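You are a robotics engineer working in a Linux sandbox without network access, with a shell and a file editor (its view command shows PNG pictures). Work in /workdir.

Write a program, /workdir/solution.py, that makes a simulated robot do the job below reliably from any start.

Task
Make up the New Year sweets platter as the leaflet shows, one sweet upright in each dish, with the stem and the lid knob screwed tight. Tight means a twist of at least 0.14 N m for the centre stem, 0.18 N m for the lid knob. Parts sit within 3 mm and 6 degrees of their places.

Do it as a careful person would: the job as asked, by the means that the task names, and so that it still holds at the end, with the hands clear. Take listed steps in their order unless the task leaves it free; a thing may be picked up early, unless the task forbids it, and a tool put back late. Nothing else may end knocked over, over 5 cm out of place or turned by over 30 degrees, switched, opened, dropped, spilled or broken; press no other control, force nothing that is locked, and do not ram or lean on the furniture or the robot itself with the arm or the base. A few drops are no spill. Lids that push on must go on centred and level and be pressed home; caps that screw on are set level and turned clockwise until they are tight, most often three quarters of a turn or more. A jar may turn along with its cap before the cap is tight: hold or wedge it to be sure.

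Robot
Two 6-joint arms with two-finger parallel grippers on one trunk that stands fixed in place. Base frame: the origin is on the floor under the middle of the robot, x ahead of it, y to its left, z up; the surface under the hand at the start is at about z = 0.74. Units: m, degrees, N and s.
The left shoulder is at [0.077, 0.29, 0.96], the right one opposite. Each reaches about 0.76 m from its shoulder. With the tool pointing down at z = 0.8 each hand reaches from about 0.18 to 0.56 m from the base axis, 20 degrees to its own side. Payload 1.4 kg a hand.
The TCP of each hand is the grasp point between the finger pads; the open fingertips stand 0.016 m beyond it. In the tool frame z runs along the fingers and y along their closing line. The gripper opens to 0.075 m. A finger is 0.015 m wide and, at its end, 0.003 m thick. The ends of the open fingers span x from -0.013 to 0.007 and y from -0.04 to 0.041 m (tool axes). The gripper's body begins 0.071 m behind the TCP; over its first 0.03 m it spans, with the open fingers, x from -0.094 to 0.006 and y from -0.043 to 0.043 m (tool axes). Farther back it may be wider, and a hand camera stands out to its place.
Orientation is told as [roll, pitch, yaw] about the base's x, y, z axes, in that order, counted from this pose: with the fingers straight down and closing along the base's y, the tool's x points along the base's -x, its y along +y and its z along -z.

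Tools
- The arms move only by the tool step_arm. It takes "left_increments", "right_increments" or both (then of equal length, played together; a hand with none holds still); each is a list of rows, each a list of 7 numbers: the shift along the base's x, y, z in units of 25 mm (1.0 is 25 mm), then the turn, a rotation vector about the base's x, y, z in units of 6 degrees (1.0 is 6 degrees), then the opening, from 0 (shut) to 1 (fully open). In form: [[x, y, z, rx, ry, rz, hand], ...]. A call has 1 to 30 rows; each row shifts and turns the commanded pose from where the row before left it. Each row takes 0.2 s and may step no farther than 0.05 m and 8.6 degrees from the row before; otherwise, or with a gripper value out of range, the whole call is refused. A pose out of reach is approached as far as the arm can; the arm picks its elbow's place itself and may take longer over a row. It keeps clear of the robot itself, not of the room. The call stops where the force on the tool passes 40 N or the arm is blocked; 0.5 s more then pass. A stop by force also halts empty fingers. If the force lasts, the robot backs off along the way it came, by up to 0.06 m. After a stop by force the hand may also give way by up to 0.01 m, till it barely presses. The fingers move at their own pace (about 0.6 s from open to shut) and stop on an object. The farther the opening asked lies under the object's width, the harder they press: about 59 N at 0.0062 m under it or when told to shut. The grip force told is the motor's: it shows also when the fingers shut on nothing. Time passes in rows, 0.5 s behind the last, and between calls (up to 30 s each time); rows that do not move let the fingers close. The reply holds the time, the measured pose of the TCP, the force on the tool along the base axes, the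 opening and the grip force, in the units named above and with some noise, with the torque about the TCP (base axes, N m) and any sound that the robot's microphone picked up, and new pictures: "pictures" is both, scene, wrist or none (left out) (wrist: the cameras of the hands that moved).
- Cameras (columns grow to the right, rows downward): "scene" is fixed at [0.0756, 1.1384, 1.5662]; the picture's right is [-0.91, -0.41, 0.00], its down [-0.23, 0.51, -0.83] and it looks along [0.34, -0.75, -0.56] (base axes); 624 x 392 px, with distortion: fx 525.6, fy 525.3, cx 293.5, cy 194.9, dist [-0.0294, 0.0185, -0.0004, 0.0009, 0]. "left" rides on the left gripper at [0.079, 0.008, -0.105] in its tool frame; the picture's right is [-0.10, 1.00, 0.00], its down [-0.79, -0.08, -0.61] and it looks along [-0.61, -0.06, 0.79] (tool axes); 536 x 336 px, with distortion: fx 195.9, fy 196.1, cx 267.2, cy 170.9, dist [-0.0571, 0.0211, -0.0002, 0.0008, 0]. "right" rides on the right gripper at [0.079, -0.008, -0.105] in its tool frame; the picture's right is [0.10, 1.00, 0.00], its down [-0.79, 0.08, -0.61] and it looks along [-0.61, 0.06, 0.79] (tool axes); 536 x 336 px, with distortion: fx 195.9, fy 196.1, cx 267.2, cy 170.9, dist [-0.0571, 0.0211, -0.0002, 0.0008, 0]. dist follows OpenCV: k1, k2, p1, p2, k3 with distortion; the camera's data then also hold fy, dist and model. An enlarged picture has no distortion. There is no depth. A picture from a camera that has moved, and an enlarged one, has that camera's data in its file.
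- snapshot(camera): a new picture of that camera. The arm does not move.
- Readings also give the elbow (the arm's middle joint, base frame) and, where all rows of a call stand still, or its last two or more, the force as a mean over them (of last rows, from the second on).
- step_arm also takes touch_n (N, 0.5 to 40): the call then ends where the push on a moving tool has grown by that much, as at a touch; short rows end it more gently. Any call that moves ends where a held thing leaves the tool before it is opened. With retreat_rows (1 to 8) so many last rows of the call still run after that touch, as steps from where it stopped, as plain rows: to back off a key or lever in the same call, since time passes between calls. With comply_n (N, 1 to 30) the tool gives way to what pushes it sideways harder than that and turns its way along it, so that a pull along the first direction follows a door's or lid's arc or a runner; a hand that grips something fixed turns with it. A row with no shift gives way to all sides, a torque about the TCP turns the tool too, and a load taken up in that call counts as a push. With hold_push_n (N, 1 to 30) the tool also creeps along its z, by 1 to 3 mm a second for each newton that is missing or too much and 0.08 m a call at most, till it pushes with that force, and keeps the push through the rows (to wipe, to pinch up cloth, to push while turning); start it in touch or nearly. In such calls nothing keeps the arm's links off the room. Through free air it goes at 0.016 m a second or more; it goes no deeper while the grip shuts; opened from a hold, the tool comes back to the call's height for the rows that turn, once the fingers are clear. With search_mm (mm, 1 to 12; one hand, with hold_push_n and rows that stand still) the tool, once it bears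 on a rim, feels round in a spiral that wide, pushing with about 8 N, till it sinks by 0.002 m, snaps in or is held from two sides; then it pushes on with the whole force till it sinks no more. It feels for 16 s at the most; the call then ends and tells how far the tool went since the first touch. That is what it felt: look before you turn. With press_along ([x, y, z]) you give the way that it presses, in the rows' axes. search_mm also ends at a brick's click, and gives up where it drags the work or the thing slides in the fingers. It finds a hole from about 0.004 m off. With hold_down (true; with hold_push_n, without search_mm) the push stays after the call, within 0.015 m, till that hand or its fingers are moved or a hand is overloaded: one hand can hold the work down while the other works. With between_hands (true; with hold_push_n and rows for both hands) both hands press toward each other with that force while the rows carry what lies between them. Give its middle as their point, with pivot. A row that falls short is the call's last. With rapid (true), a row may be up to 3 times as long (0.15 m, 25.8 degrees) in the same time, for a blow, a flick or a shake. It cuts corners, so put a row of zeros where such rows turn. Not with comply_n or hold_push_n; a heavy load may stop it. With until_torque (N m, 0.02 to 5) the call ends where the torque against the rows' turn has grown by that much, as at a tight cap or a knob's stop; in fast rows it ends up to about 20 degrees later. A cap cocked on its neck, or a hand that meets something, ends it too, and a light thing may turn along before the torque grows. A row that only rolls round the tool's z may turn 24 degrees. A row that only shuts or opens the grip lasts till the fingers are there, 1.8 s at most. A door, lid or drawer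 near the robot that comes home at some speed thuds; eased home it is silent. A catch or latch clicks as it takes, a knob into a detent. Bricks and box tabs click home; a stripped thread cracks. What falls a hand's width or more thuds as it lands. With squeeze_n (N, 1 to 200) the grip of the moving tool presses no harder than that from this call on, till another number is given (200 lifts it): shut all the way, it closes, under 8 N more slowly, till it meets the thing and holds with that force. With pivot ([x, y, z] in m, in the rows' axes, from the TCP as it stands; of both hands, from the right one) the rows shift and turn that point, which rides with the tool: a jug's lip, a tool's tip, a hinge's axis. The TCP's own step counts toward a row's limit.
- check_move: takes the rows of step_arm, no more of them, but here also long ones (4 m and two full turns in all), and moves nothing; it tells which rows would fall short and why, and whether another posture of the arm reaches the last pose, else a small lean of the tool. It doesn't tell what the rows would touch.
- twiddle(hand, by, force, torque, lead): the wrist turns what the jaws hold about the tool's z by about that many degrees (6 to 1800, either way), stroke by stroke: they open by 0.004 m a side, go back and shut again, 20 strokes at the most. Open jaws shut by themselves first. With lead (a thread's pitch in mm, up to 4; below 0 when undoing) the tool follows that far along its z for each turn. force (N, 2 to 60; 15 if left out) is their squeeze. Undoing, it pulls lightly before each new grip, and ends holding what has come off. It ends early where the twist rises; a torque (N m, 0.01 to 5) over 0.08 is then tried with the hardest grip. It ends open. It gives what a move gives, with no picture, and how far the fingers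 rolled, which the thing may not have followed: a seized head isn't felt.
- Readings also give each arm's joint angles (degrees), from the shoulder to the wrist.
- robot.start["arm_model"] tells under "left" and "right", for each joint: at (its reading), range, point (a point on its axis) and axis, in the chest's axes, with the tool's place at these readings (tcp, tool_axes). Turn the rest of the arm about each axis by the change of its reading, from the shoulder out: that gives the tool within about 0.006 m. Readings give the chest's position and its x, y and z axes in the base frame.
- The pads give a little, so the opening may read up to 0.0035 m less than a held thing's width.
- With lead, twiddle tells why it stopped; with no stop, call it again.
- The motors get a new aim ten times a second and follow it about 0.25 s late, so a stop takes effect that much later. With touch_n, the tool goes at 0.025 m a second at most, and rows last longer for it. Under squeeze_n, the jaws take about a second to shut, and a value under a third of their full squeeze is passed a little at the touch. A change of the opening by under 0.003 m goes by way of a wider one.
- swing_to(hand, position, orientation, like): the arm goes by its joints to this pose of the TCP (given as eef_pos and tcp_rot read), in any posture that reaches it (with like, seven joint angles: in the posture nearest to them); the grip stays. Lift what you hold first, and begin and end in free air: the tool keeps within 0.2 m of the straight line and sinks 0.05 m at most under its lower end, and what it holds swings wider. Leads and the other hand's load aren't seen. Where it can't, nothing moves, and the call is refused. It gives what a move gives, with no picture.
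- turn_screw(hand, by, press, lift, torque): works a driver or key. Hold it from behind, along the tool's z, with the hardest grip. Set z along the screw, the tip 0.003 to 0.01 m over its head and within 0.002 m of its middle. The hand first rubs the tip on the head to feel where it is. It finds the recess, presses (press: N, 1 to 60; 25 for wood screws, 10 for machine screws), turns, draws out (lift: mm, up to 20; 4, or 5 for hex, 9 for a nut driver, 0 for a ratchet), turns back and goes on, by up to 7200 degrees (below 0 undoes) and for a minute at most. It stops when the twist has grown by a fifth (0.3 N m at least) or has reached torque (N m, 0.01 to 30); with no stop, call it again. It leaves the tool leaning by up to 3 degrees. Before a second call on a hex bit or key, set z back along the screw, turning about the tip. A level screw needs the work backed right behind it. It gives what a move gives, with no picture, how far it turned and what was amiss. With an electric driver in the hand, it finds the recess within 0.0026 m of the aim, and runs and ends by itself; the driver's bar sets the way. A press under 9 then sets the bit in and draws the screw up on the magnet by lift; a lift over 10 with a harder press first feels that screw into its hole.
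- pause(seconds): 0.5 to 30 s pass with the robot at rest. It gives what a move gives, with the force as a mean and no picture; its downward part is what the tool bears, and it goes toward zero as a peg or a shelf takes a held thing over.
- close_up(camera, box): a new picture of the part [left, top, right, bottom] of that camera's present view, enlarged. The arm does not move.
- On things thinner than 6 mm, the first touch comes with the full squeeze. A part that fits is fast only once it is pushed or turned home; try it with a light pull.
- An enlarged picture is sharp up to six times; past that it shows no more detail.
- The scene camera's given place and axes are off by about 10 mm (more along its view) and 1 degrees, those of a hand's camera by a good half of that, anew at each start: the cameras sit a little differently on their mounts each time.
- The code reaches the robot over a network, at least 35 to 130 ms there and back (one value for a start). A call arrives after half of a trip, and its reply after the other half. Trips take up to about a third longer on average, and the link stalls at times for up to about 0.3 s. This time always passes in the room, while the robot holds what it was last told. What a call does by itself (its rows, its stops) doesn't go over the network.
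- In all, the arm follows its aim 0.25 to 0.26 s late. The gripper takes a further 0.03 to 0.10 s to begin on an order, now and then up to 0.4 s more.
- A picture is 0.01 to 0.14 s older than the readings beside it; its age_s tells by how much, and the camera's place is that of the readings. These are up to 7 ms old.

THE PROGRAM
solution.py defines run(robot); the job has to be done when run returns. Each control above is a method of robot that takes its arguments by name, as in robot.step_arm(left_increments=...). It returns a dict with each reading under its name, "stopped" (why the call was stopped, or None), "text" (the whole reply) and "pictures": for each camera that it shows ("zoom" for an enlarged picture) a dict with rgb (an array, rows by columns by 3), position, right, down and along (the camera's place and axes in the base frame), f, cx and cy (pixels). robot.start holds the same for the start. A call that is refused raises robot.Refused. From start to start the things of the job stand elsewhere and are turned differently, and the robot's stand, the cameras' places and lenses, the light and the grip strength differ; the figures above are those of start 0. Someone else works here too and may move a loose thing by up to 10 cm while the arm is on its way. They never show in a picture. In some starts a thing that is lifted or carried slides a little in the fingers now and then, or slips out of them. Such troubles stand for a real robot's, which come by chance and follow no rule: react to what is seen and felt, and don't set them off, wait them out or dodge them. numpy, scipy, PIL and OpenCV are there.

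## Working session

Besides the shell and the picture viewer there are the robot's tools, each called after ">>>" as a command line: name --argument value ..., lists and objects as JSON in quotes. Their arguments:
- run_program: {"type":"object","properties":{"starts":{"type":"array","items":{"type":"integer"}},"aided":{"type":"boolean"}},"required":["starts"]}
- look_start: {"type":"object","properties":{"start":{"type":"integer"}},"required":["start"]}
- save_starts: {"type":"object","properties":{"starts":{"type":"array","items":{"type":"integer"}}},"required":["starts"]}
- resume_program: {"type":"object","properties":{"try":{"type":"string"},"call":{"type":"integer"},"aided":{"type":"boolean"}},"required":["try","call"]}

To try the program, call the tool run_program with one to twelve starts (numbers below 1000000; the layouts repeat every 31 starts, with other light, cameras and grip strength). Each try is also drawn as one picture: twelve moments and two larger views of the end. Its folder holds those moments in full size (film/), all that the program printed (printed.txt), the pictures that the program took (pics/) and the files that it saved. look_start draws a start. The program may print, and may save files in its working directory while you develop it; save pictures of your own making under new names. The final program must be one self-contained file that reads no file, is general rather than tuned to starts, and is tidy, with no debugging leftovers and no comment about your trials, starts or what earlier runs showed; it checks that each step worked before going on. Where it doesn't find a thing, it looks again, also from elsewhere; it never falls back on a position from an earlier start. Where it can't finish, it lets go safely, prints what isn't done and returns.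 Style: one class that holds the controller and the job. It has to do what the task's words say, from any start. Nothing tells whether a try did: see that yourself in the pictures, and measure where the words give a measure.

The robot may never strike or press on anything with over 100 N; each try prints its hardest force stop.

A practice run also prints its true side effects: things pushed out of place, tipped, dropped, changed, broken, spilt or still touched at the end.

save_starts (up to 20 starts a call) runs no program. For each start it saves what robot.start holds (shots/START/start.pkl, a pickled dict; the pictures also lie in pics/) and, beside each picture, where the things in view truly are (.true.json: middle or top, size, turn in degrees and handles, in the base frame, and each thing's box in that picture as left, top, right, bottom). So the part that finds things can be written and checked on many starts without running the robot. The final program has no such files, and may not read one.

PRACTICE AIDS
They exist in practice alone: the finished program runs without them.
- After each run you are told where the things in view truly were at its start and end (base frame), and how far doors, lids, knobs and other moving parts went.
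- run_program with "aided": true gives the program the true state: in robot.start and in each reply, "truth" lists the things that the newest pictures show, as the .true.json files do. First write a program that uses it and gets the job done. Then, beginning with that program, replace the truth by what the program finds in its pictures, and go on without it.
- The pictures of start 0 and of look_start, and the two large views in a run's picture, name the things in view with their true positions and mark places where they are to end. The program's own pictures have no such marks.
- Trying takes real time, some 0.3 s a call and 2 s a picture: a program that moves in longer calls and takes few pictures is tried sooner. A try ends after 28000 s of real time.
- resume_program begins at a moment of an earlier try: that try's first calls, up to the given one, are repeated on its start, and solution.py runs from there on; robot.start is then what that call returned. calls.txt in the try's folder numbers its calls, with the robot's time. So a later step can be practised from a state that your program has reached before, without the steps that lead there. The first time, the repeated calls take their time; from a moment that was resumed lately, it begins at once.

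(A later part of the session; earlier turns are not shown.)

```bash
cd /workdir; cat src/a_geometry.py src/b_shapes.py
```

```text
"""Makes up the New Year sweets platter, guided by the two hand cameras."""
from itertools import product
from types import SimpleNamespace

import cv2
import numpy as np

# ---------------------------------------------------------------- geometry

DEG = np.pi / 180
UP = np.array([0.0, 0.0, 1.0])
TABLE = 0.74


def rotation(vector):
    return cv2.Rodrigues(np.array(vector, float))[0]


def turn_of(R):
    return cv2.Rodrigues(np.array(R, float))[0].ravel()


def rx(angle):
    return rotation([angle, 0, 0])


def ry(angle):
    return rotation([0, angle, 0])


def rz(angle):
    return rotation([0, 0, angle])


def pose(position=(0, 0, 0), R=np.eye(3)):
    T = np.eye(4)
    T[:3, :3], T[:3, 3] = R, position
    return T


def inverse(T):
    return pose(-T[:3, :3].T @ T[:3, 3], T[:3, :3].T)


def apply(T, points):
    return np.asarray(points) @ T[:3, :3].T + T[:3, 3]


def moved(T, step):
    """T shifted by step[:3] and turned about its own origin by step[3:], in the outer axes."""
    return pose(T[:3, 3] + step[:3], rotation(step[3:]) @ T[:3, :3])


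def step_between(A, B):
    return np.r_[B[:3, 3] - A[:3, 3], turn_of(B[:3, :3] @ A[:3, :3].T)]


def raised(T, height):
    return pose(T[:3, 3] + height * UP, T[:3, :3])


def standing(xy, yaw=0.0):
    return pose([*xy, TABLE], rz(yaw))


def heading(T):
    return np.arctan2(T[1, 0] - T[0, 1], T[0, 0] + T[1, 1])


def lean_of(T):
    return np.arccos(np.clip(T[2, 2], -1, 1))


def apart(A, B):
    """The level distance between two poses."""
    return np.linalg.norm(A[:2, 3] - B[:2, 3])


def wrapped(angle, period=2 * np.pi):
    return (angle + period / 2) % period - period / 2


def unit(v):
    return v / np.linalg.norm(v, axis=-1, keepdims=True)


def skew(v):
    return np.array([[0, -v[2], v[1]], [v[2], 0, -v[0]], [-v[1], v[0], 0]])


def turning_about(centre, point):
    """Turns a body's shift and turn as told at centre into those as told at point."""
    return np.block([[np.eye(3), skew(centre - point)], [np.zeros((3, 3)), np.eye(3)]])


# ---------------------------------------------------------------- the arms

SIDES = {"left": 1.0, "right": -1.0}
DOWN = np.diag([-1.0, 1.0, -1.0])
WRIST_TO_TCP = np.array([0.044, 0.0, 0.1663])
UPPER_ARM, FOREARM, WRIST_DROP = 0.264, np.array([0.245, 0.0, 0.06]), 0.074
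JOINT_LOW = np.array([-148, -88, 24, -88, 2, -118]) * DEG
JOINT_HIGH = np.array([173, 118, 175, 88, 178, 118]) * DEG
LINK_MASSES = np.array([1.4, 1.0, 0.45, 0.4, 0.7])
STIFFNESS = np.array([80, 80, 80, 10, 10, 10])
SAG = np.array([0, 0.18, 0.1, 0, 0, 0]) * DEG
SHOULDER, PLUNGERS = np.eye(6)[1], [1, 3]
TRUNK_FRONT = 0.16


def arm_base(side):
    return np.array([0.06, 0.3 * SIDES[side], 0.96])


def bearing(side, T):
    x, y = T[:2, 3] - arm_base(side)[:2]
    return np.arctan2(y, x)


def chain(side, q):
    """The tool's pose, and a point on and the direction of each joint's axis."""
    s, base = SIDES[side], arm_base(side)
    swing = rz(-s * q[0])
    shoulder = base + 0.02 * swing[:, 0]
    elbow = shoulder + UPPER_ARM * (swing @ ry(q[1]))[:, 2]
    wrist = elbow + swing @ ry(q[1] + q[2] - np.pi / 2) @ FOREARM
    pitched = swing @ ry(q[1] + q[2] + q[3] - np.pi)
    hand = wrist - WRIST_DROP * pitched[:, 2]
    leant = pitched @ rx(s * (q[4] - np.pi / 2))
    R = leant @ rz(s * q[5]) @ DOWN
    points = np.array([base, shoulder, elbow, wrist, hand, hand])
    axes = np.array([-s * UP, swing[:, 1], swing[:, 1], swing[:, 1], s * pitched[:, 0], s * leant[:, 2]])
    return pose(hand + R @ WRIST_TO_TCP, R), points, axes


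def forward(side, q):
    return chain(side, q)[0]


def jacobian(side, q, point):
    """How a body that rides on the tool shifts at this point, and turns, with each joint."""
    _, points, axes = chain(side, q)
    return np.vstack([np.cross(axes, point - points).T, axes.T])


def joints_at(side, T, straightest=0.0):
    """The joint angles for a tool pose; where it is too far, the elbow goes as straight as allowed."""
    s, R = SIDES[side], T[:3, :3]
    hand = T[:3, 3] - R @ WRIST_TO_TCP - arm_base(side)
    swing = np.arctan2(hand[1], hand[0])
    M = rz(-swing) @ R @ DOWN
    pitch = np.arctan2(M[0, 2], M[2, 2])
    out = np.hypot(hand[0], hand[1]) - 0.02 + WRIST_DROP * np.sin(pitch)
    up = hand[2] + WRIST_DROP * np.cos(pitch)
    a, b, crook = UPPER_ARM, np.linalg.norm(FOREARM), np.arctan2(FOREARM[2], FOREARM[0])
    bend = max(straightest - crook, np.arccos(np.clip((out * out + up * up - a * a - b * b) / (2 * a * b), -1, 1)))
    shoulder = np.arctan2(out, up) - np.arctan2(b * np.sin(bend), a + b * np.cos(bend))
    elbow = bend + crook
    return np.array([-s * swing, shoulder, elbow, pitch + np.pi - shoulder - elbow,
                     np.pi / 2 - s * np.arcsin(np.clip(M[1, 2], -1, 1)), s * np.arctan2(M[1, 0], M[1, 1])])


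def joint_room(q):
    return min((q - JOINT_LOW).min(), (JOINT_HIGH - q).min())


def gravity_torques(side, q):
    T, points, axes = chain(side, q)
    centres = np.vstack([(points[1:5] + points[2:]) / 2, points[5] + 0.06 * T[:3, 2]])
    weights = np.triu(np.ones((6, 5)), -1) * LINK_MASSES * 9.81
    levers = weights @ centres - weights.sum(1)[:, None] * points
    return (axes * np.cross(levers, -UP)).sum(1)


def read_pose(reply, side):
    roll, pitch, yaw = np.array(reply[side + "_tcp_rot"]) * DEG
    return pose(reply[side + "_eef_pos"], rz(yaw) @ ry(pitch) @ rx(roll) @ DOWN)


def on_grid(T):
    """The robot rounds each commanded position to a tenth of a millimetre."""
    return pose(T[:3, 3].round(4), T[:3, :3])


def angles_of(T):
    """Roll, pitch and yaw in degrees, as the robot tells a tool's orientation."""
    M = T[:3, :3] @ DOWN
    return np.array([np.arctan2(M[2, 1], M[2, 2]), -np.arcsin(M[2, 0]), np.arctan2(M[1, 0], M[0, 0])]) / DEG


def read_joints(reply, side):
    """The joint readings, with their rounding evened out by the tool's pose."""
    q = np.delete(reply[side + "_joint angles"], 2) * DEG
    T = forward(side, q)
    weight = 1 / np.repeat([1.5e-4, 7e-4], 3)
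    A = np.vstack([jacobian(side, q, T[:3, 3]) * weight[:, None], np.eye(6) / 6e-4])
    b = np.r_[step_between(T, read_pose(reply, side)) * weight, np.zeros(6)]
    return q + np.linalg.lstsq(A, b, rcond=None)[0]


def tool_axes(yaw, tilt=0.0):
    """Fingers down and closing level, leant by tilt so that they point out along yaw."""
    return rz(yaw) @ ry(-tilt) @ DOWN


def sweep(side, A, B, reach):
    """Tool poses from A to B that swing round the shoulder, drawn in to reach, and keep a held thing level."""
    base, ends = arm_base(side)[:2], []
    for T in (A, B):
        x, y = T[:2, 3] - base
        swing, twist = np.arctan2(y, x), heading(T[:3, :3] @ DOWN)
        lean = turn_of(rz(-twist) @ T[:3, :3] @ DOWN)
        ends.append(np.r_[np.hypot(x, y), swing, T[2, 3], swing + wrapped(twist - swing), lean])
    way, strides = ends[:1], np.array([0.03, 0.07, 0.03, 0.13, 0.13, 0.13, 0.13])
    for corner in [np.r_[min(end[0], reach), end[1:]] for end in ends] + ends[1:]:
        way += [*np.linspace(way[-1], corner, int(np.ceil(np.linalg.norm((corner - way[-1]) / strides))) + 1)[1:]]
    return [pose([*(base + out * rz(swing)[:2, 0]), z], rz(twist) @ rotation(lean) @ DOWN)
            for out, swing, z, twist, *lean in way]


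# The readings come from the motors. The tool lies off them by the gears' give and play, which are
# the robot's own, and by errors that are measured anew each time: the joints' zeros (0:6), the
# camera's seat (6:12) and the arm's seat (12:17).
GIVE = np.array([0, 0.048, 0, 0.62, 1.68, 0]) * DEG
PLAY = np.array([0.19, 0.09, 0.025, 0.045, 0.12, 0.1]) * DEG
ERROR_MEANS = np.r_[np.zeros(16), -1.0 * DEG]
ERROR_SPREADS = np.r_[[3 * DEG] * 6, [0.008] * 3, [0.6 * DEG] * 3, [0.012] * 3, 0.3 * DEG, 0.45 * DEG]
ERROR_DRIFTS = np.r_[[0.04 * DEG] * 6, np.zeros(11)]


def arm_seat(side, errors):
    base = pose(arm_base(side))
    return moved(base, np.r_[errors[12:17], 0]) @ inverse(base)


def true_tool(side, bent, errors):
    """The tool's true pose for joint readings that give and play have been added to."""
    return arm_seat(side, errors) @ forward(side, bent + errors[:6])


def sensitivity(side, bent, errors, mount, point):
    """How a thing that the camera sees at this point seems to shift and turn with each error."""
    tool = true_tool(side, bent, errors)
    eye = apply(tool, mount[:3, 3] + errors[6:9])
    return np.hstack([jacobian(side, bent + errors[:6], apply(inverse(arm_seat(side, errors)), point)),
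                      turning_about(eye, point) @ np.kron(np.eye(2), tool[:3, :3]),
                      turning_about(arm_base(side), point)[:, :5]])


def rough_readings(side, T, errors):
    return joints_at(side, inverse(arm_seat(side, errors)) @ T, JOINT_LOW[2] + errors[2] + 2 * DEG) - errors[:6]


def readings_for(side, T, errors):
    """The joint readings at which the tool truly has this pose, or comes near it."""
    q = rough_readings(side, T, errors)
    return np.clip(q - GIVE * gravity_torques(side, q), JOINT_LOW + 1.5 * DEG, JOINT_HIGH - 1.5 * DEG)


def friction_lag(side, q):
    """How far a joint's aim must lead it to make it move."""
    return ([0.34, 0.31, 0.78, 0.45, 0.69, 0.68] + np.abs(gravity_torques(side, q)) * [0, 0.11, 0, 0.5, 0, 0]) * DEG


def pushing(side, q, force):
    """How far the joints' aims must lie beyond them for the tool to push with this force."""
    return force @ jacobian(side, q, forward(side, q)[:3, 3])[:3] / STIFFNESS


# ---------------------------------------------------------------- the things and the hand
# A thing's frame has its origin under its middle, with z up. A dish's x points to its curved wall,
# an ingot's x along its length and the platter's x through a bay that takes a cream dish.

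PLATTER_RADIUS, RIM_BORE, RIM_TOP, RIB_TOP, FLOOR, HUB_TOP = 0.1189, 0.1108, 0.0157, 0.0142, 0.006, 0.0115
DISH_ARC, DISH_MIDDLE, DISH_FLAT, DISH_GAP, DISH_WALL, DISH_TOP = 0.1074, 0.0655, 0.0236, 0.0021, 0.0026, 0.024
DISH_FLOOR, LID_TOP, BOSS_TOP, STUD_LENGTH, THREAD_LENGTH = 0.004, 0.038, 0.051, 0.0125, 0.004
LEAFLET_FOOT = np.array([[0.15, 0.21, 0], [0, 0.21, 0], [0, -0.21, 0], [0.15, -0.21, 0]])
DISHES, SWEETS, SMALL = ("cream", "green"), ("jelly", "ingot"), ("jelly", "ingot", "stem", "knob")
LEANS = dict(jelly=(77, 180), ingot=(75, 142), stem=(90,), knob=(90,))  # at which a fallen thing comes to rest

# socket: the height of the part that meets its seat first; leeway: how far off it may land and still go in;
# folds: in how many turns it looks the same; patch: the tint, radius and height of its telling colour.
KINDS = {key: SimpleNamespace(name=name, count=count, radius=radius, weight=weight, socket=socket, leeway=leeway,
                              folds=folds, patch=patch)
         for key, name, count, radius, weight, socket, leeway, folds, patch in [
    ("platter", "platter", 1, 0.119, 0, 0, 0.003, 6, ("red", 0.11, 0.01)),
    ("stem", "centre stem", 1, 0.013, 0.54, 0, 0.0009, 24, ("gold", 0.014, 0.022)),
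    ("cream", "cream dish", 3, 0.058, 0.41, 0, 0.0014, 1, ("pale", 0.04, 0.015)),
    ("green", "green dish", 3, 0.058, 0.41, 0, 0.0014, 1, ("green", 0.04, 0.015)),
    ("jelly", "jelly cup", 3, 0.022, 0.46, 0, 0.002, 24, ("gold", 0.018, 0.025)),
    ("ingot", "chocolate ingot", 3, 0.024, 0.6, 0, 0.002, 2, ("gold", 0.018, 0.016)),
    ("lid", "lid", 1, 0.118, 1.5, LID_TOP, 0.0015, 24, ("red", 0.014, 0.046)),
    ("knob", "lid knob", 1, 0.014, 0.4, 0, 0.0009, 24, ("gold", 0.014, 0.013))]}

# Mixes of red, green and blue that rise into a thing, whatever lies behind it.
RED, GOLD, WHITE = (0.7, -0.7, 0), (0, 1, -1.3), (-0.3, 0.3, 1)
GREEN, ORANGE, GREY = (-1, 0.8, 0.2), (0.7, 0, -1), (-1, -0.5, 2)
LIGHT, DARK, LIT_RED, LIT_GREEN = (0.4, 0.7, 0.7), (-0.4, -0.7, -0.7), (1, -0.2, -0.2), (0.2, 1, 0.6)


def ring(radius, z, across=None, corners=48):
    a = np.linspace(0, 2 * np.pi, corners + 1)
    return np.c_[radius * np.cos(a), (across or radius) * np.sin(a), np.full(len(a), z)]


def dome(radius, z0, z1):
    return [ring(radius * np.cos(a), z0 + (z1 - z0) * np.sin(a)) for a in (0, 0.3, 0.6, 0.9, 1.2, 1.5)]


def petal(inset, z):
    """A dish's outline, anticlockwise."""
    radius, flat, gap = DISH_ARC - inset, DISH_FLAT + inset, DISH_GAP + inset
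    half = (flat / 2 - gap) / np.cos(30 * DEG)
    a = np.linspace(-1, 1, 25) * (30 * DEG - np.arcsin(gap / radius))
    xy = np.vstack([[flat, -half], np.c_[radius * np.cos(a), radius * np.sin(a)], [flat, half], [flat, -half]])
    return np.c_[xy - [DISH_MIDDLE, 0], np.full(len(xy), z)]


def trace(line, count):
    """Evenly spaced points along a line of corners, and its direction at each."""
    s = np.r_[0, np.cumsum(np.linalg.norm(np.diff(line, axis=0), axis=1))]
    at = (np.arange(count) + 0.5) / count * s[-1]
    ahead, here, behind = (np.transpose([np.interp(at + d * s[-1] / count, s, c) for c in line.T])
                           for d in (0.3, 0, -0.3))
    return here, unit(ahead - behind)


def crease(line, count, colour, sign=1, facing=(-2, 2)):
    """Edge rows along a level line: point, direction, the way the colour rises, the colour,
    and the range in which the line's right-hand side must face the eye for the edge to show."""
    points, along = trace(line, count)
    return np.c_[points, along, sign * np.cross(UP, along), np.tile(np.r_[colour, facing], (count, 1))]


def lump(lines, colour, count):
    """A convex body whose outline is an edge."""
    return np.vstack(lines), colour, count


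# A finger's cuts: tool z, its two edges in x, its inner and outer face beyond half the opening.
FINGER = np.array([[0.016, 0.0052, -0.0069, 0.0003, 0.0029], [-0.007, 0.006, -0.0255, 0.0003, 0.0062],
                   [-0.032, 0.006, -0.0524, 0.003, 0.02], [-0.06, 0.006, -0.08, 0.003, 0.03]])


def finger_lumps(width, pieces=3):
    cuts = [[[x, width / 2 + y, z] for x, y in product(sizes[:2], sizes[2:])] for z, *sizes in FINGER]
    return [np.vstack(cuts[k:k + 2]) * [1, side, 1] for k in range(pieces) for side in (1, -1)]


def hand_points(width):
    """Points all over the hand and its camera, in the tool's frame."""
    def block(*spans, pitch=0.011):
        axes = [np.linspace(low, high, int((high - low) / pitch) + 2) for low, high in spans]
        return np.stack(np.meshgrid(*axes), -1).reshape(-1, 3)

    cuts = [[np.interp(-z, -FINGER[:, 0], sizes) for sizes in FINGER.T] for z in np.arange(0.016, -0.06, -0.005)]
    finger = np.vstack([block((x1, x0), (y0, y1), (z, z), pitch=0.007) for z, x0, x1, y0, y1 in cuts])
    finger += [0, width / 2, 0]
    half = max(0.05, width / 2 + 0.033)
    return np.vstack([finger, finger * [1, -1, 1], block((-0.094, 0.006), (-half, half), (-0.07, -0.06)),
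                      block((-0.075, -0.013), (-0.031, 0.031), (-0.2, -0.08), pitch=0.03),
                      block((0.0, 0.102), (-0.023, 0.023), (-0.133, -0.103), pitch=0.016)])


def looks():
    """For each kind, its creases and its lumps."""
    rim, bore = petal(0, DISH_TOP), petal(DISH_WALL, DISH_TOP)
    edge, turned_to, turned_away = ring(PLATTER_RADIUS, RIM_TOP, corners=120), (0.15, 2), (-2, -0.1)
    ribs = [crease(np.array([[r0, y, RIB_TOP], [r1, y, RIB_TOP]]) @ rz(a).T, 12, LIGHT, 1, turned_to)
            for a in np.arange(30, 360, 60) * DEG for r0, r1, y in ((0.026, 0.1, -0.0004), (0.1, 0.026, 0.0004))]
    return dict(
        platter=([crease(edge, 110, RED, 1, (-2, 0.05)), crease(edge, 110, LIT_RED, 1, (0.2, 2)),
                  crease(ring(RIM_BORE, RIM_TOP, corners=120), 90, LIGHT, -1, (-2, -0.2)),
                  crease(ring(0.0201, HUB_TOP), 24, LIGHT, 1, turned_to), *ribs], []),
        cream=([crease(rim, 80, WHITE), crease(bore, 70, LIGHT, -1, turned_away)], []),
        green=([crease(rim, 80, GREEN, 1, (-2, 0.1)), crease(rim, 80, LIT_GREEN, 1, (0.1, 2)),
                crease(bore, 70, LIT_GREEN, -1, turned_away), crease(petal(0, 0.002), 40, GREEN, 1, turned_to)], []),
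        jelly=([crease(ring(0.022, 0.032), 36, WHITE), crease(ring(0.0182, 0.032), 30, ORANGE)],
               [lump([ring(0.0146, 0), ring(0.0195, 0.03)], ORANGE, 40),
                lump([ring(0.022, 0.032), ring(0.022, 0.031)], None, 0)]),
        ingot=([], [lump([ring(0.0168, 0, 0.0111), ring(0.021, 0.0167, 0.0139)], GOLD, 50),
                    lump([ring(0.024, 0.0202, 0.0165), ring(0.0213, 0.0222, 0.0149)], GOLD, 60),
                    lump(dome(0.0108, 0.0202, 0.031), GOLD, 30)]),
        knob=([], [lump([ring(0.0137, 0), ring(0.0137, 0.0132), *dome(0.0129, 0.0132, 0.026)], GOLD, 60)]),
        stem=([], [lump([ring(0.01215, 0), ring(0.01215, 0.039)], GOLD, 60),
                   lump([ring(0.0028, 0.039), ring(0.0028, 0.066), ring(0.0015, 0.068)], GREY, 24)]),
        lid=([crease(ring(0.0039, BOSS_TOP), 10, RED, -1)],
             [lump([ring(0.015, LID_TOP), ring(0.015, BOSS_TOP)], RED, 36)]),
        skirt=([], [lump([ring(r, z, corners=120) for r, z in ((0.1179, 0), (0.1179, 0.0337), (0.109, LID_TOP))],
                         GREY, 90)]),
        leaflet=([crease(LEAFLET_FOOT, 120, GREY)], []),
        fingers=([], [lump([piece], DARK, 50) for piece in finger_lumps(0.075)]))


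def reliefs():
    """For each kind, level lines with their width as seen from above; no width means filled."""
    dish = [(petal(0, 0.003), 0), (petal(DISH_WALL / 2, DISH_TOP), DISH_WALL)]
    ribs = [(np.array([[0, 0, RIB_TOP], [RIM_BORE, 0, RIB_TOP]]) @ rz(a).T, 0.003) for a in np.arange(30, 360, 60) * DEG]
    return dict(platter=[(ring(PLATTER_RADIUS, FLOOR), 0), (ring(0.115, RIM_TOP), 0.008), (ring(0.003, 0.024), 0), *ribs],
                cream=dish, green=dish, jelly=[(ring(0.022, 0.032), 0)],
                ingot=[(ring(0.024, 0.022, 0.0165), 0), (ring(0.011, 0.031), 0)], knob=[(ring(0.014, 0.026), 0)],
                stem=[(ring(0.0124, 0.039), 0), (ring(0.003, 0.068), 0)],
                lid=[(ring(0.118, LID_TOP), 0), (ring(0.015, BOSS_TOP), 0)])


LOOKS, RELIEFS = looks(), reliefs()


def body_points(kind):
    """Points round a thing's top and foot."""
    top = np.vstack([trace(line, 40)[0] for line, _ in RELIEFS[kind]])
    return np.vstack([top, top * [1, 1, 0]])


def middle_of(kind):
    return KINDS[kind].patch[2] * UP


def laid(kind, T):
    """A small thing's pose, raised or lowered until it touches the table."""
    return raised(T, TABLE - min(apply(T, points)[:, 2].min() for points, _, _ in LOOKS[kind][1]))


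def lying(kind, place, yaw, lean):
    """The pose of a thing that is tipped about its x, with its middle at this place."""
    return pose(place, rz(yaw) @ rx(lean)) @ pose(-middle_of(kind))


def contours(eye, lumps):
    """Edge rows along the outline that a union of convex lumps shows to the eye."""
    ahead = unit(-eye)
    across = unit(np.cross(ahead, [0.01, 0.02, 1]))
    axes = np.c_[across, np.cross(ahead, across), ahead]

    def flat(points):
        p = (points - eye) @ axes
        return p[:, :2] / np.maximum(p[:, 2:], 1e-3)

    hulls = [p[cv2.convexHull(np.float32(1000 * flat(p)), returnPoints=False)[:, 0]] for p, _, _ in lumps]
    hulls = [np.vstack([h, h[:1]]) for h in hulls]
    rows = []
    for hull, (body, colour, count) in zip(hulls, lumps):
        if colour is None:
            continue
        points, along = trace(hull, count)
        shown = np.ones(count, bool)
        for other in (flat(h) for h in hulls if h is not hull):
            sides, offsets = unit(np.diff(other, axis=0)), flat(points)[:, None] - other[:-1]
            shown &= (sides[:, 0] * offsets[..., 1] - sides[:, 1] * offsets[..., 0]).min(1) < -0.001
        rows.append(np.c_[points, along, unit(body.mean(0) - points), np.tile(colour, (count, 1))][shown])
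    return rows


def edges(parts, eye):
    """The edges that a rigid group of (look, pose) shows to an eye, both in the group's frame."""
    rows = []
    for look, T in parts:
        (creases, lumps), own_eye = LOOKS[look], apply(inverse(T), eye)
        found = contours(own_eye, lumps) if lumps else []
        if creases:
            c = np.vstack(creases)
            facing = (np.cross(c[:, 3:6], UP) * unit(own_eye - c[:, :3])).sum(1)
            found.append(c[(facing > c[:, 12]) & (facing <= c[:, 13]), :12])
        e = np.vstack(found)
        rows.append(np.c_[apply(T, e[:, :3]), e[:, 3:6] @ T[:3, :3].T, e[:, 6:9] @ T[:3, :3].T, e[:, 9:]])
    return np.vstack(rows)


def alone(kind):
    return [(look, np.eye(4)) for look in (("lid", "skirt") if kind == "lid" else (kind,))]
```

```bash
cd /workdir; cat src/c_vision.py src/d_plan.py
```

```text
# ---------------------------------------------------------------- measuring in pictures


def camera_pose(picture):
    U, _, V = np.linalg.svd(np.c_[picture["right"], picture["down"], picture["along"]])
    return pose(picture["position"], U @ V)


def lens_of(picture):
    return dict(focal=np.array([picture["f"], picture.get("fy", picture["f"])]),
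                centre=np.array([picture["cx"], picture["cy"]]), size=np.array(picture["rgb"].shape[1::-1]),
                dist=np.array(picture.get("dist", np.zeros(5)), float))


def project(view, points):
    p = (np.asarray(points) - view.T[:3, 3]) @ view.T[:3, :3]
    x, y = p[..., 0] / np.maximum(p[..., 2], 1e-3), p[..., 1] / np.maximum(p[..., 2], 1e-3)
    k1, k2, p1, p2, k3 = view.dist
    r2 = np.minimum(x * x + y * y, 4.0)
    gain = 1 + r2 * (k1 + r2 * (k2 + r2 * k3))
    bent = x * gain + 2 * p1 * x * y + p2 * (r2 + 2 * x * x), y * gain + p1 * (r2 + 2 * y * y) + 2 * p2 * x * y
    return np.stack(bent, -1) * view.focal + view.centre


def rays(view, pixels):
    K = np.array([[view.focal[0], 0, view.centre[0]], [0, view.focal[1], view.centre[1]], [0, 0, 1]])
    xy = cv2.undistortPoints(np.reshape(pixels, (-1, 1, 2)).astype(float), K, view.dist)[:, 0]
    return np.c_[xy, np.ones(len(xy))] @ view.T[:3, :3].T


def on_level(view, pixels, z):
    """Where the rays through these pixels meet the level z."""
    r = rays(view, pixels)
    return view.T[:3, 3] + r * ((z - view.T[2, 3]) / np.minimum(r[:, 2], -1e-3))[:, None]


def pixels_per_metre(view, T):
    return view.focal[0] / max(0.05, (T[:3, 3] - view.T[:3, 3]) @ view.T[:3, 2])


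def sample(image, pixels):
    pixels = np.float32(pixels)
    return cv2.remap(image, pixels[..., 0], pixels[..., 1], cv2.INTER_LINEAR)


def paint(view, image, points, value, margin):
    """Fills the outline that these points have in the picture, widened by margin (pixels)."""
    hull = cv2.convexHull(np.int32(np.clip(project(view, points), -3000, 3000)))
    cv2.fillConvexPoly(image, hull, value)
    cv2.polylines(image, [hull], True, value, 2 * int(margin) + 1)


def beside_hand(view, tool, width):
    """1 where the picture shows something else than its own hand."""
    free = np.pad(np.ones(np.subtract(view.image.shape[:2], 4), np.float32), 2)
    half = max(0.05, width / 2 + 0.035)
    for piece in finger_lumps(width) + [np.array([*product((-0.094, 0.008), (-half, half), (-0.09, -0.058))])]:
        paint(view, free, apply(tool, piece), 0, 0.009 * view.focal[0])
    return free


def edges_in(view, parts, T):
    """A thing's edge points, their pixels, the picture's direction in which the colour rises, the colour."""
    rows = edges(parts, apply(inverse(T), view.T[:3, 3]))
    points = apply(T, rows[:, :3])
    pixels = project(view, points)
    along, rise = (project(view, points + 1e-4 * rows[:, k:k + 3] @ T[:3, :3].T) - pixels for k in (3, 6))
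    normals = unit(along[:, ::-1] * [1, -1] + 1e-12)
    return points, pixels, normals * np.sign((normals * rise).sum(1))[:, None], rows[:, 9:12]


def search(view, parts, guesses, reach, grain=0.0012):
    """The guess whose edges lie best on the picture's when slid by up to reach, and its score (0 to 1)."""
    density = pixels_per_metre(view, guesses[0])
    scale = min(1.0, 1 / (grain * density))
    span = int(reach * density * scale) + 1
    small = cv2.GaussianBlur(cv2.resize(view.image, None, fx=scale, fy=scale, interpolation=cv2.INTER_AREA), (0, 0), 0.8)
    gain = cv2.resize(view.free, small.shape[1::-1]) / (cv2.GaussianBlur(small.mean(2), (0, 0), 2) + 20)
    slopes, best = {}, (-1, guesses[0])
    for T in guesses:
        _, pixels, normals, colours = edges_in(view, parts, T)
        total = np.zeros((2 * span + 1,) * 2, np.float32)
        for (u, v), (nx, ny), colour in zip(np.int32(np.round((pixels + 0.5) * scale - 0.5)) + span, np.float32(normals), map(tuple, colours)):
            if colour not in slopes:
                slopes[colour] = [np.pad(g * gain / 0.04, 2 * span) for g in np.gradient(small @ np.float32(colour))]
            if 0 <= v < small.shape[0] + 2 * span and 0 <= u < small.shape[1] + 2 * span:
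                gy, gx = (g[v:v + 2 * span + 1, u:u + 2 * span + 1] for g in slopes[colour])
                total += np.clip(gx * nx + gy * ny - 0.5 * np.abs(gx * ny - gy * nx), 0, 1)
        v, u = np.unravel_index(total.argmax(), total.shape)
        if total[v, u] / len(pixels) > best[0]:
            middle = T[:3, 3] + 0.02 * UP
            shifted = on_level(view, project(view, middle) + np.array([u - span, v - span]) / scale, middle[2])[0]
            best = total[v, u] / len(pixels), pose(T[:3, 3] + shifted - middle, T[:3, :3])
    return best[1], best[0]


def fit(view, parts, T, spread, slack=0.002, cover=None):
    """Draws a thing's edges onto the picture's, from a pose that is at most about slack off.
    spread holds the six standard deviations by which the pose may leave T.
    cover tells for each pixel the height of the top of whatever else lies there."""
    density, start, prior = pixels_per_metre(view, T), T, np.diag(1 / np.square(spread))
    finest = max(1.0, 0.0003 * density)
    for window in np.r_[np.geomspace(max(2.0, slack * density), finest, 5), finest]:
        points, pixels, normals, colours = edges_in(view, parts, T)
        pitch = max(0.5, window / 6)
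        offsets = np.arange(-int(2.5 * window / pitch) - 2, int(2.5 * window / pitch) + 3) * pitch
        lines = pixels[:, None] + normals[:, None] * offsets[:, None]
        along = normals[:, None, ::-1] * [1, -1]
        profiles = sum(sample(view.image, lines + k * 2 * pitch * along) for k in (-1, 0, 1)) / 3
        rise = np.gradient(np.einsum("nsk,nk->ns", profiles, colours), pitch, axis=1) / (profiles.mean((1, 2)) + 20)[:, None]
        free = sample(view.free, lines) > 0.99
        shown = free[:, len(offsets) // 2] & (cover is None or sample(cover, pixels[None])[0] < points[:, 2] + 0.004)
        before, here, after = rise[:, :-2], rise[:, 1:-1], rise[:, 2:]
        peaks = np.maximum(here, 0) * (here >= before) * (here >= after) * free[:, 1:-1] * shown[:, None]
        places = offsets[1:-1] + pitch * np.clip((before - after) / np.minimum(2 * (before + after) - 4 * here, -1e-9), -0.5, 0.5)
        J = np.stack([((project(view, apply(moved(T, 1e-5 * e) @ inverse(T), points)) - pixels) * normals).sum(1) / 1e-5
                      for e in np.eye(6)], 1)
        step, each = np.zeros(6), np.arange(len(points))
        for _ in range(4):
            pick = (peaks * np.exp(-0.5 * ((places - (J @ step)[:, None]) / window) ** 2)).argmax(1)
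            found, strength = places[each, pick], peaks[each, pick]
            for _ in range(2):
                weights = np.minimum(1, strength / 0.04) ** 2 / (1 + ((found - J @ step) / (0.4 * window)) ** 2) / (0.5 * window) ** 2
                information = J.T @ (J * weights[:, None])
                step = np.linalg.solve(information + prior, J.T @ (weights * found) - prior @ step_between(start, T))
        T = moved(T, step)
    agree = (np.abs(found - J @ step) < 1.2 * finest) & (strength > 0.02)
    return SimpleNamespace(T=T, information=information, shown=shown.mean(), match=agree.sum() / max(12, shown.sum()),
                           pixels=pixels[shown], found=(pixels + normals * found[:, None])[shown], agree=agree[shown], normals=normals[shown], weights=weights[shown])


def tints(view):
    """Masks of the picture's colours, judged against the table's wood."""
    levels = np.log(cv2.GaussianBlur(view.image, (0, 0), 0.8) + 8)
    red, yellow = levels[..., 0] - levels[..., 1], levels[..., 1] - levels[..., 2]
    wood = (np.abs(red - 0.1) < 0.17) & (np.abs(yellow - 0.28) < 0.17) & (levels[..., 1] > 4.3)
    if wood.any():
        red, yellow = red - np.median(red[wood]), yellow - np.median(yellow[wood])
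    return dict(red=(red > 0.45) & (yellow < 0), green=red < -0.35, pale=(yellow < -0.055) & (np.abs(red + 0.1) < 0.1),
                gold=(yellow > 0.25) | ((yellow > 0.1) & (red > 0.12)))


def share_of(view, tint, points):
    return sample(np.float32(tints(view)[tint]), project(view, points)[None]).mean()


def patches(view, kind):
    """The places where the picture has a patch of this kind's colour and size, the clearest first."""
    (tint, radius, height), pitch = KINDS[kind].patch, 0.004
    x, y = np.mgrid[0.1:0.9:pitch, -0.8:0.85:pitch]
    points = np.stack([x, y, np.full(x.shape, TABLE + height)], -1)
    pixels = project(view, points)
    seen = sample(view.free, pixels) * (np.linalg.norm(points - view.T[:3, 3], axis=-1) < 0.6)
    tinted = sample(np.float32(tints(view)[tint]), pixels) * seen
    inner, outer = (cv2.GaussianBlur(tinted, (0, 0), k * radius / pitch)
                    / np.maximum(cv2.GaussianBlur(seen, (0, 0), k * radius / pitch), 0.5) for k in (0.5, 1.2))
    excess = inner - outer
    peaks = (excess > 0.12) & (excess >= cv2.dilate(excess, np.ones((int(radius / pitch) * 2 + 1,) * 2)))
    return points[peaks][np.argsort(-excess[peaks])][:12] - height * UP


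def turns_to_try(kind):
    folds = KINDS[kind].folds
    return [0.0] if folds == 24 else (np.arange(24 // folds) - 12 // folds) * 15 * DEG


def fit_nearby(view, parts, T, turns, reach, spread, cover=None, grain=0.0012):
    """The best fit from T turned by any of these angles and slid by up to reach; None if nothing lies there."""
    fits = []
    for sector in np.array_split(turns, 3 if len(turns) > 3 else 1):
        slid, score = search(view, parts, [moved(T, np.r_[0, 0, 0, 0, 0, a]) for a in sector], reach, grain)
        fits += [fit(view, parts, slid, spread, 0.0025, cover)] if score > 0.12 else []
    return max(fits, key=lambda f: f.match, default=None)


def places_of(view, kind, room):
    """Those of the picture's patches for this kind that don't lie on the leaflet."""
    return [place for place in patches(view, kind)
            if clearance(room, np.linspace(view.T[:3, 3], place + 0.01 * UP, 40)) > 0]


def candidates(view, kind, room):
    """Fits of an upright thing of this kind to the picture's patches."""
    spread, reach = [0.005, 0.005, 0.002, 0.01, 0.01, yaw_spread(kind)], 0.3 * KINDS[kind].patch[1] + 0.005
    fits = [fit_nearby(view, alone(kind), pose(place), turns_to_try(kind), reach, spread, grain=0.0017)
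            for place in places_of(view, kind, room)]
    return [f for f in fits if f and f.shown > 0.5]


def yaw_spread(kind, T=np.eye(4)):
    return 1e-4 if KINDS[kind].folds == 24 and lean_of(T) < 15 * DEG else 0.15


def fit_together(views, covers, kind, T):
    """Fits a thing to several views at once. Tells its pose and how well that suits them."""
    for slack, give in ((0.004, 0.15), (0.002, 0.1), (0.0015, 0.01)):
        spread = [give / 30 + 0.0007] * 3 + [give] * 2 + [min(give, yaw_spread(kind, T))]
        fits = [fit(view, alone(kind), T, spread, slack, cover) for view, cover in zip(views, covers)]
        weights = [np.linalg.inv(np.linalg.inv(f.information + np.eye(6)) + np.diag(np.repeat([0.001, 0.03], 3) ** 2))
                   * f.match ** 2 for f in fits]
        T = moved(T, np.linalg.solve(sum(weights) + np.diag(1 / np.square(spread)),
                                     sum(W @ step_between(T, f.T) for W, f in zip(weights, fits))))
    return T, sum(f.match * f.shown for f in fits) / max(0.4 * len(fits), sum(f.shown for f in fits))


def attitude(views, covers, kind, place):
    """The pose of a thing that stands, leans or lies with its middle near this place, and how well it suits."""
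    turns = [(yaw, 0) for yaw in turns_to_try(kind)]
    for lean in np.array([25, 50, 75, 92, 115, 142, 180] if kind in SMALL else []) * DEG:
        count = int(18 * np.sin(lean)) + 1 if KINDS[kind].folds == 24 else 18
        turns += [(yaw, lean) for yaw in np.arange(count) * 2 * np.pi / count]
    tries = []
    for yaw, lean in turns:
        slid = [search(view, alone(kind), [lying(kind, place, yaw, lean)], 0.018, 0.0015) for view in views]
        sights = [unit(apply(T, middle_of(kind)) - view.T[:3, 3]) for view, (T, _) in zip(views, slid)]
        across = [(np.eye(3) - np.outer(sight, sight)) * score for sight, (_, score) in zip(sights, slid)]
        crossing = np.linalg.solve(sum(across) + 1e-3 * np.eye(3),
                                   sum(A @ view.T[:3, 3] for A, view in zip(across, views)) + 1e-3 * place)
        tries.append((sum(score for _, score in slid) + 0.1 * (lean == 0), lying(kind, crossing, yaw, lean)))
    tries.sort(key=lambda item: -item[0])
    return max((fit_together(views, covers, kind, T) for _, T in tries[:6]), key=lambda item: item[1])


def settled(kind, T):
    """A measured pose, set square on the table where it nearly is; a round thing gets a level x."""
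    lean, middle = lean_of(T), apply(T, middle_of(kind))
    if lean < (14 if kind in SMALL else 3) * DEG:
        T = lying(kind, middle, heading(T), 0)
        return standing(middle[:2], heading(T)) if T[2, 3] < TABLE + 0.0045 else T
    if KINDS[kind].folds == 24:
        T = lying(kind, middle, np.arctan2(T[0, 2], -T[1, 2]), lean)
    return laid(kind, T) if kind in SMALL and T[2, 3] < laid(kind, T)[2, 3] + 0.004 else T


def doubt_of(view, kind, fitted, in_depth):
    """A fit's covariance, which allows for blur and for errors of shape, these as a share of its distance."""
    ray, small = fitted.T[:3, 3] - view.T[:3, 3], kind in SMALL
    noise = np.linalg.inv(fitted.information + np.diag([1, 1, 1] + [1e4 if small else 1] * 2 + [1]))
    noise += np.diag(np.square([0.0004] * 3 + [1.0 if small else 0.006] * 2 + [0.006]))
    blur = 0.2 / (KINDS[kind].radius * pixels_per_metre(view, fitted.T))
    noise[:3, :3] += np.outer(ray, ray) * (in_depth + blur) ** 2
    return noise


def sighting(view, thing, fitted):
    """A fit and its weight in the camera's frame."""
    noise = doubt_of(view, thing.kind, fitted, 0.032 if thing.kind in SMALL else 0.012 if thing.kind == "lid" else 0.002)
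    axes = np.kron(np.eye(2), view.T[:3, :3])
    return SimpleNamespace(view=view, thing=thing, T=inverse(view.T) @ fitted.T, weight=axes.T @ np.linalg.inv(noise) @ axes)


# ---------------------------------------------------------------- room, grasps and seats

CELL, MAP_CORNER, MAP_SIZE = 0.002, np.array([0.0, -0.9]), np.array([500, 900])


def cells(points):
    return np.int32(np.clip(np.round((points[..., :2] - MAP_CORNER) / CELL), 0, MAP_SIZE - 1))


def height_map(things, margin):
    """The height of what stands on each cell of the table, with everything widened by margin."""
    lines = []
    for thing in things:
        if lean_of(thing.T) < 20 * DEG:
            lines += [(apply(thing.T, line), width) for line, width in RELIEFS[thing.kind]]
        else:
            points = apply(thing.T, body_points(thing.kind))
            hull = points[cv2.convexHull(cells(points), returnPoints=False)[:, 0]]
            lines.append((np.c_[hull[:, :2], np.full(len(hull), points[:, 2].max())], 0))
    ground = np.full(MAP_SIZE, TABLE, np.float32)
    for line, width in sorted(lines, key=lambda item: item[0][:, 2].max()):
        corners, top = [cells(line)[:, ::-1].copy()], float(line[:, 2].max())
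        if not width:
            cv2.fillPoly(ground, corners, top)
        cv2.polylines(ground, corners, True, top, max(1, round((width + 2 * margin) / CELL)))
    return ground


def leaflet_room(leaflet):
    """Heights that keep the hands off the leaflet, which leans back from its foot."""
    x, y = np.indices(MAP_SIZE) * CELL + (MAP_CORNER - leaflet[:2, 3])[:, None, None]
    return np.float32(TABLE + np.clip((x + 0.004) * 1.6, 0, 0.3) * (np.abs(y) < LEAFLET_FOOT[0, 1] + 0.002))


def clearance(ground, points):
    return (points[..., 2] - ground[tuple(np.moveaxis(cells(points), -1, 0))]).min()


def arched(way, points, ground):
    """The poses of a way, raised in one arch that takes these points of the tool clear over the ground."""
    need = np.pad([P[2, 3] + max(0, 0.02 - clearance(ground, apply(P, points))) for P in way], 1)
    rising, falling = np.maximum.accumulate(need)[2:], np.maximum.accumulate(need[::-1])[:1:-1]
    return [raised(P, level - P[2, 3]) for P, level in zip(way, np.minimum(rising, falling))]


def distance_to_track(points, a, b):
    along = np.clip((points[..., :2] - a) @ (b - a) / max((b - a) @ (b - a), 1e-9), 0, 1)
    return np.linalg.norm(points[..., :2] - a - along[..., None] * (b - a), axis=-1)


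def pinches(places, tip_height, width, gaps, squeeze, tilts=(-10, 0, 10, 20, 30, 38, 45, 50)):
    """Grasps in a thing's frame at places (x, y, heading, drawback). The fingers close level, across the
    heading, end tip_height over the thing's foot, and stand open by gaps to take it and to let it go."""
    hands = [hand_points(width + gap) for gap in gaps]
    return [SimpleNamespace(
        tool=pose([x, y, tip_height + 0.008 * (np.cos(tilt) + max(np.sin(tilt), -np.sin(tilt) / 2))],
                  tool_axes(yaw, tilt)) @ pose([0.003, 0, -0.008]),
        width=width, openings=width + np.array(gaps), hands=hands, squeeze=squeeze, tilt=tilt,
        drawback=drawback + abs(tilt - 12 * DEG), tumbling=False)
        for (x, y, yaw, drawback), tilt in product(places, np.array(tilts) * DEG)]


def tumbles(height, width, squeeze):
    """Grasps for a fallen thing, from all round a line through it at this height."""
    found = pinches([(0, 0, np.pi / 2, 0)], 0, width, (0.016, 0.012), squeeze, range(-165, 166, 5))
    for grasp in found:
        grasp.tool = pose(height * UP, grasp.tool[:3, :3]) @ pose([0.001, 0, -0.01])
        grasp.drawback, grasp.tumbling = 0, True
    return found


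def grasps():
    arc = [(*(rz(a) @ [DISH_ARC - DISH_WALL / 2, 0, 0] - [DISH_MIDDLE, 0, 0])[:2], a + turn, 2 * abs(a))
           for a in np.array([0, -13, 13]) * DEG for turn in (np.pi / 2, -np.pi / 2)]
    sides = [(*(rz(s * 30 * DEG) @ [0.072, -s * (DISH_GAP + DISH_WALL / 2), 0] - [DISH_MIDDLE, 0, 0])[:2],
              s * 30 * DEG + turn, 0.3) for s in (1, -1) for turn in (0, np.pi)]
    rim = [(*rz(a * DEG)[:2, 0] * 0.1149, a * DEG + turn, 0)
           for a in (*range(-10, 350, 60), *range(10, 360, 60)) for turn in (np.pi / 2, -np.pi / 2)]
    dish, middle, tight = pinches(arc + sides, 0.0125, 0.0036, (0.024, 0.01), 40), [(0, 0, 0, 0)], [(0, 0, 0, 1.5)]
    return dict(
        platter=pinches(rim, 0.008, 0.0098, (0.022, 0.016), 30, (0, 10, 20, 30)), cream=dish, green=dish,
        jelly=[*pinches(middle, 0.021, 0.043, (0.024, 0.01), 10), *pinches(tight, 0.023, 0.043, (0.012, 0.01), 10),
               *tumbles(0.0305, 0.043, 12)],
        ingot=[*pinches(middle, 0.011, 0.032, (0.024, 0.009), 10), *pinches(tight, 0.015, 0.032, (0.012, 0.009), 10),
               *pinches([(0, 0, np.pi / 2, 0.8)], 0.012, 0.047, (0.022, 0.007), 10), *tumbles(0.0202, 0.0465, 12)],
        stem=[*pinches(middle, 0.015, 0.0235, (0.026, 0.018), 45), *pinches(tight, 0.022, 0.0235, (0.014, 0.012), 45),
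              *pinches([(0, 0, 0, 3)], 0.048, 0.0056, (0.03, 0.02), 20, (30, 38, 45, 50)), *tumbles(0.023, 0.0235, 45)],
        knob=[*pinches(middle, 0.0035, 0.027, (0.024, 0.016), 45), *tumbles(0.0105, 0.027, 45)],
        lid=pinches(middle, LID_TOP + 0.0025, 0.0285, (0.024, 0.016), 40))


GRASPS = grasps()
SCREW_GRASPS = dict(stem=pinches([(0, 0, 0, 0)], 0.017, 0.0235, (0.026, 0.016), 12, [15])[0],
                    knob=pinches([(0, 0, 0, 0)], 0.0045, 0.027, (0.024, 0.014), 12, [15])[0])


def seats():
    """The leaflet's places in the platter's frame. A thing is guided from entry above its seat and comes to
    rest at rest above it."""
    def seat(kind, T, entry=0.0, rest=0.0):
        return SimpleNamespace(kind=kind, T=T, entry=entry, rest=rest, thing=None)

    found = [seat("stem", pose(HUB_TOP * UP), STUD_LENGTH, THREAD_LENGTH),
             seat("lid", pose(RIM_TOP * UP), BOSS_TOP - LID_TOP + STUD_LENGTH),
             seat("knob", pose((RIM_TOP + BOSS_TOP) * UP), STUD_LENGTH, THREAD_LENGTH)]
    for k in range(6):
        bay = pose(FLOOR * UP, rz(k * 60 * DEG)) @ pose([DISH_MIDDLE + 0.001, 0, 0])
        found += [seat(DISHES[k % 2], bay, RIB_TOP - FLOOR),
                  seat(SWEETS[k % 2], bay @ pose([0.001, 0, DISH_FLOOR], rz(np.pi / 2)))]
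    return found
```

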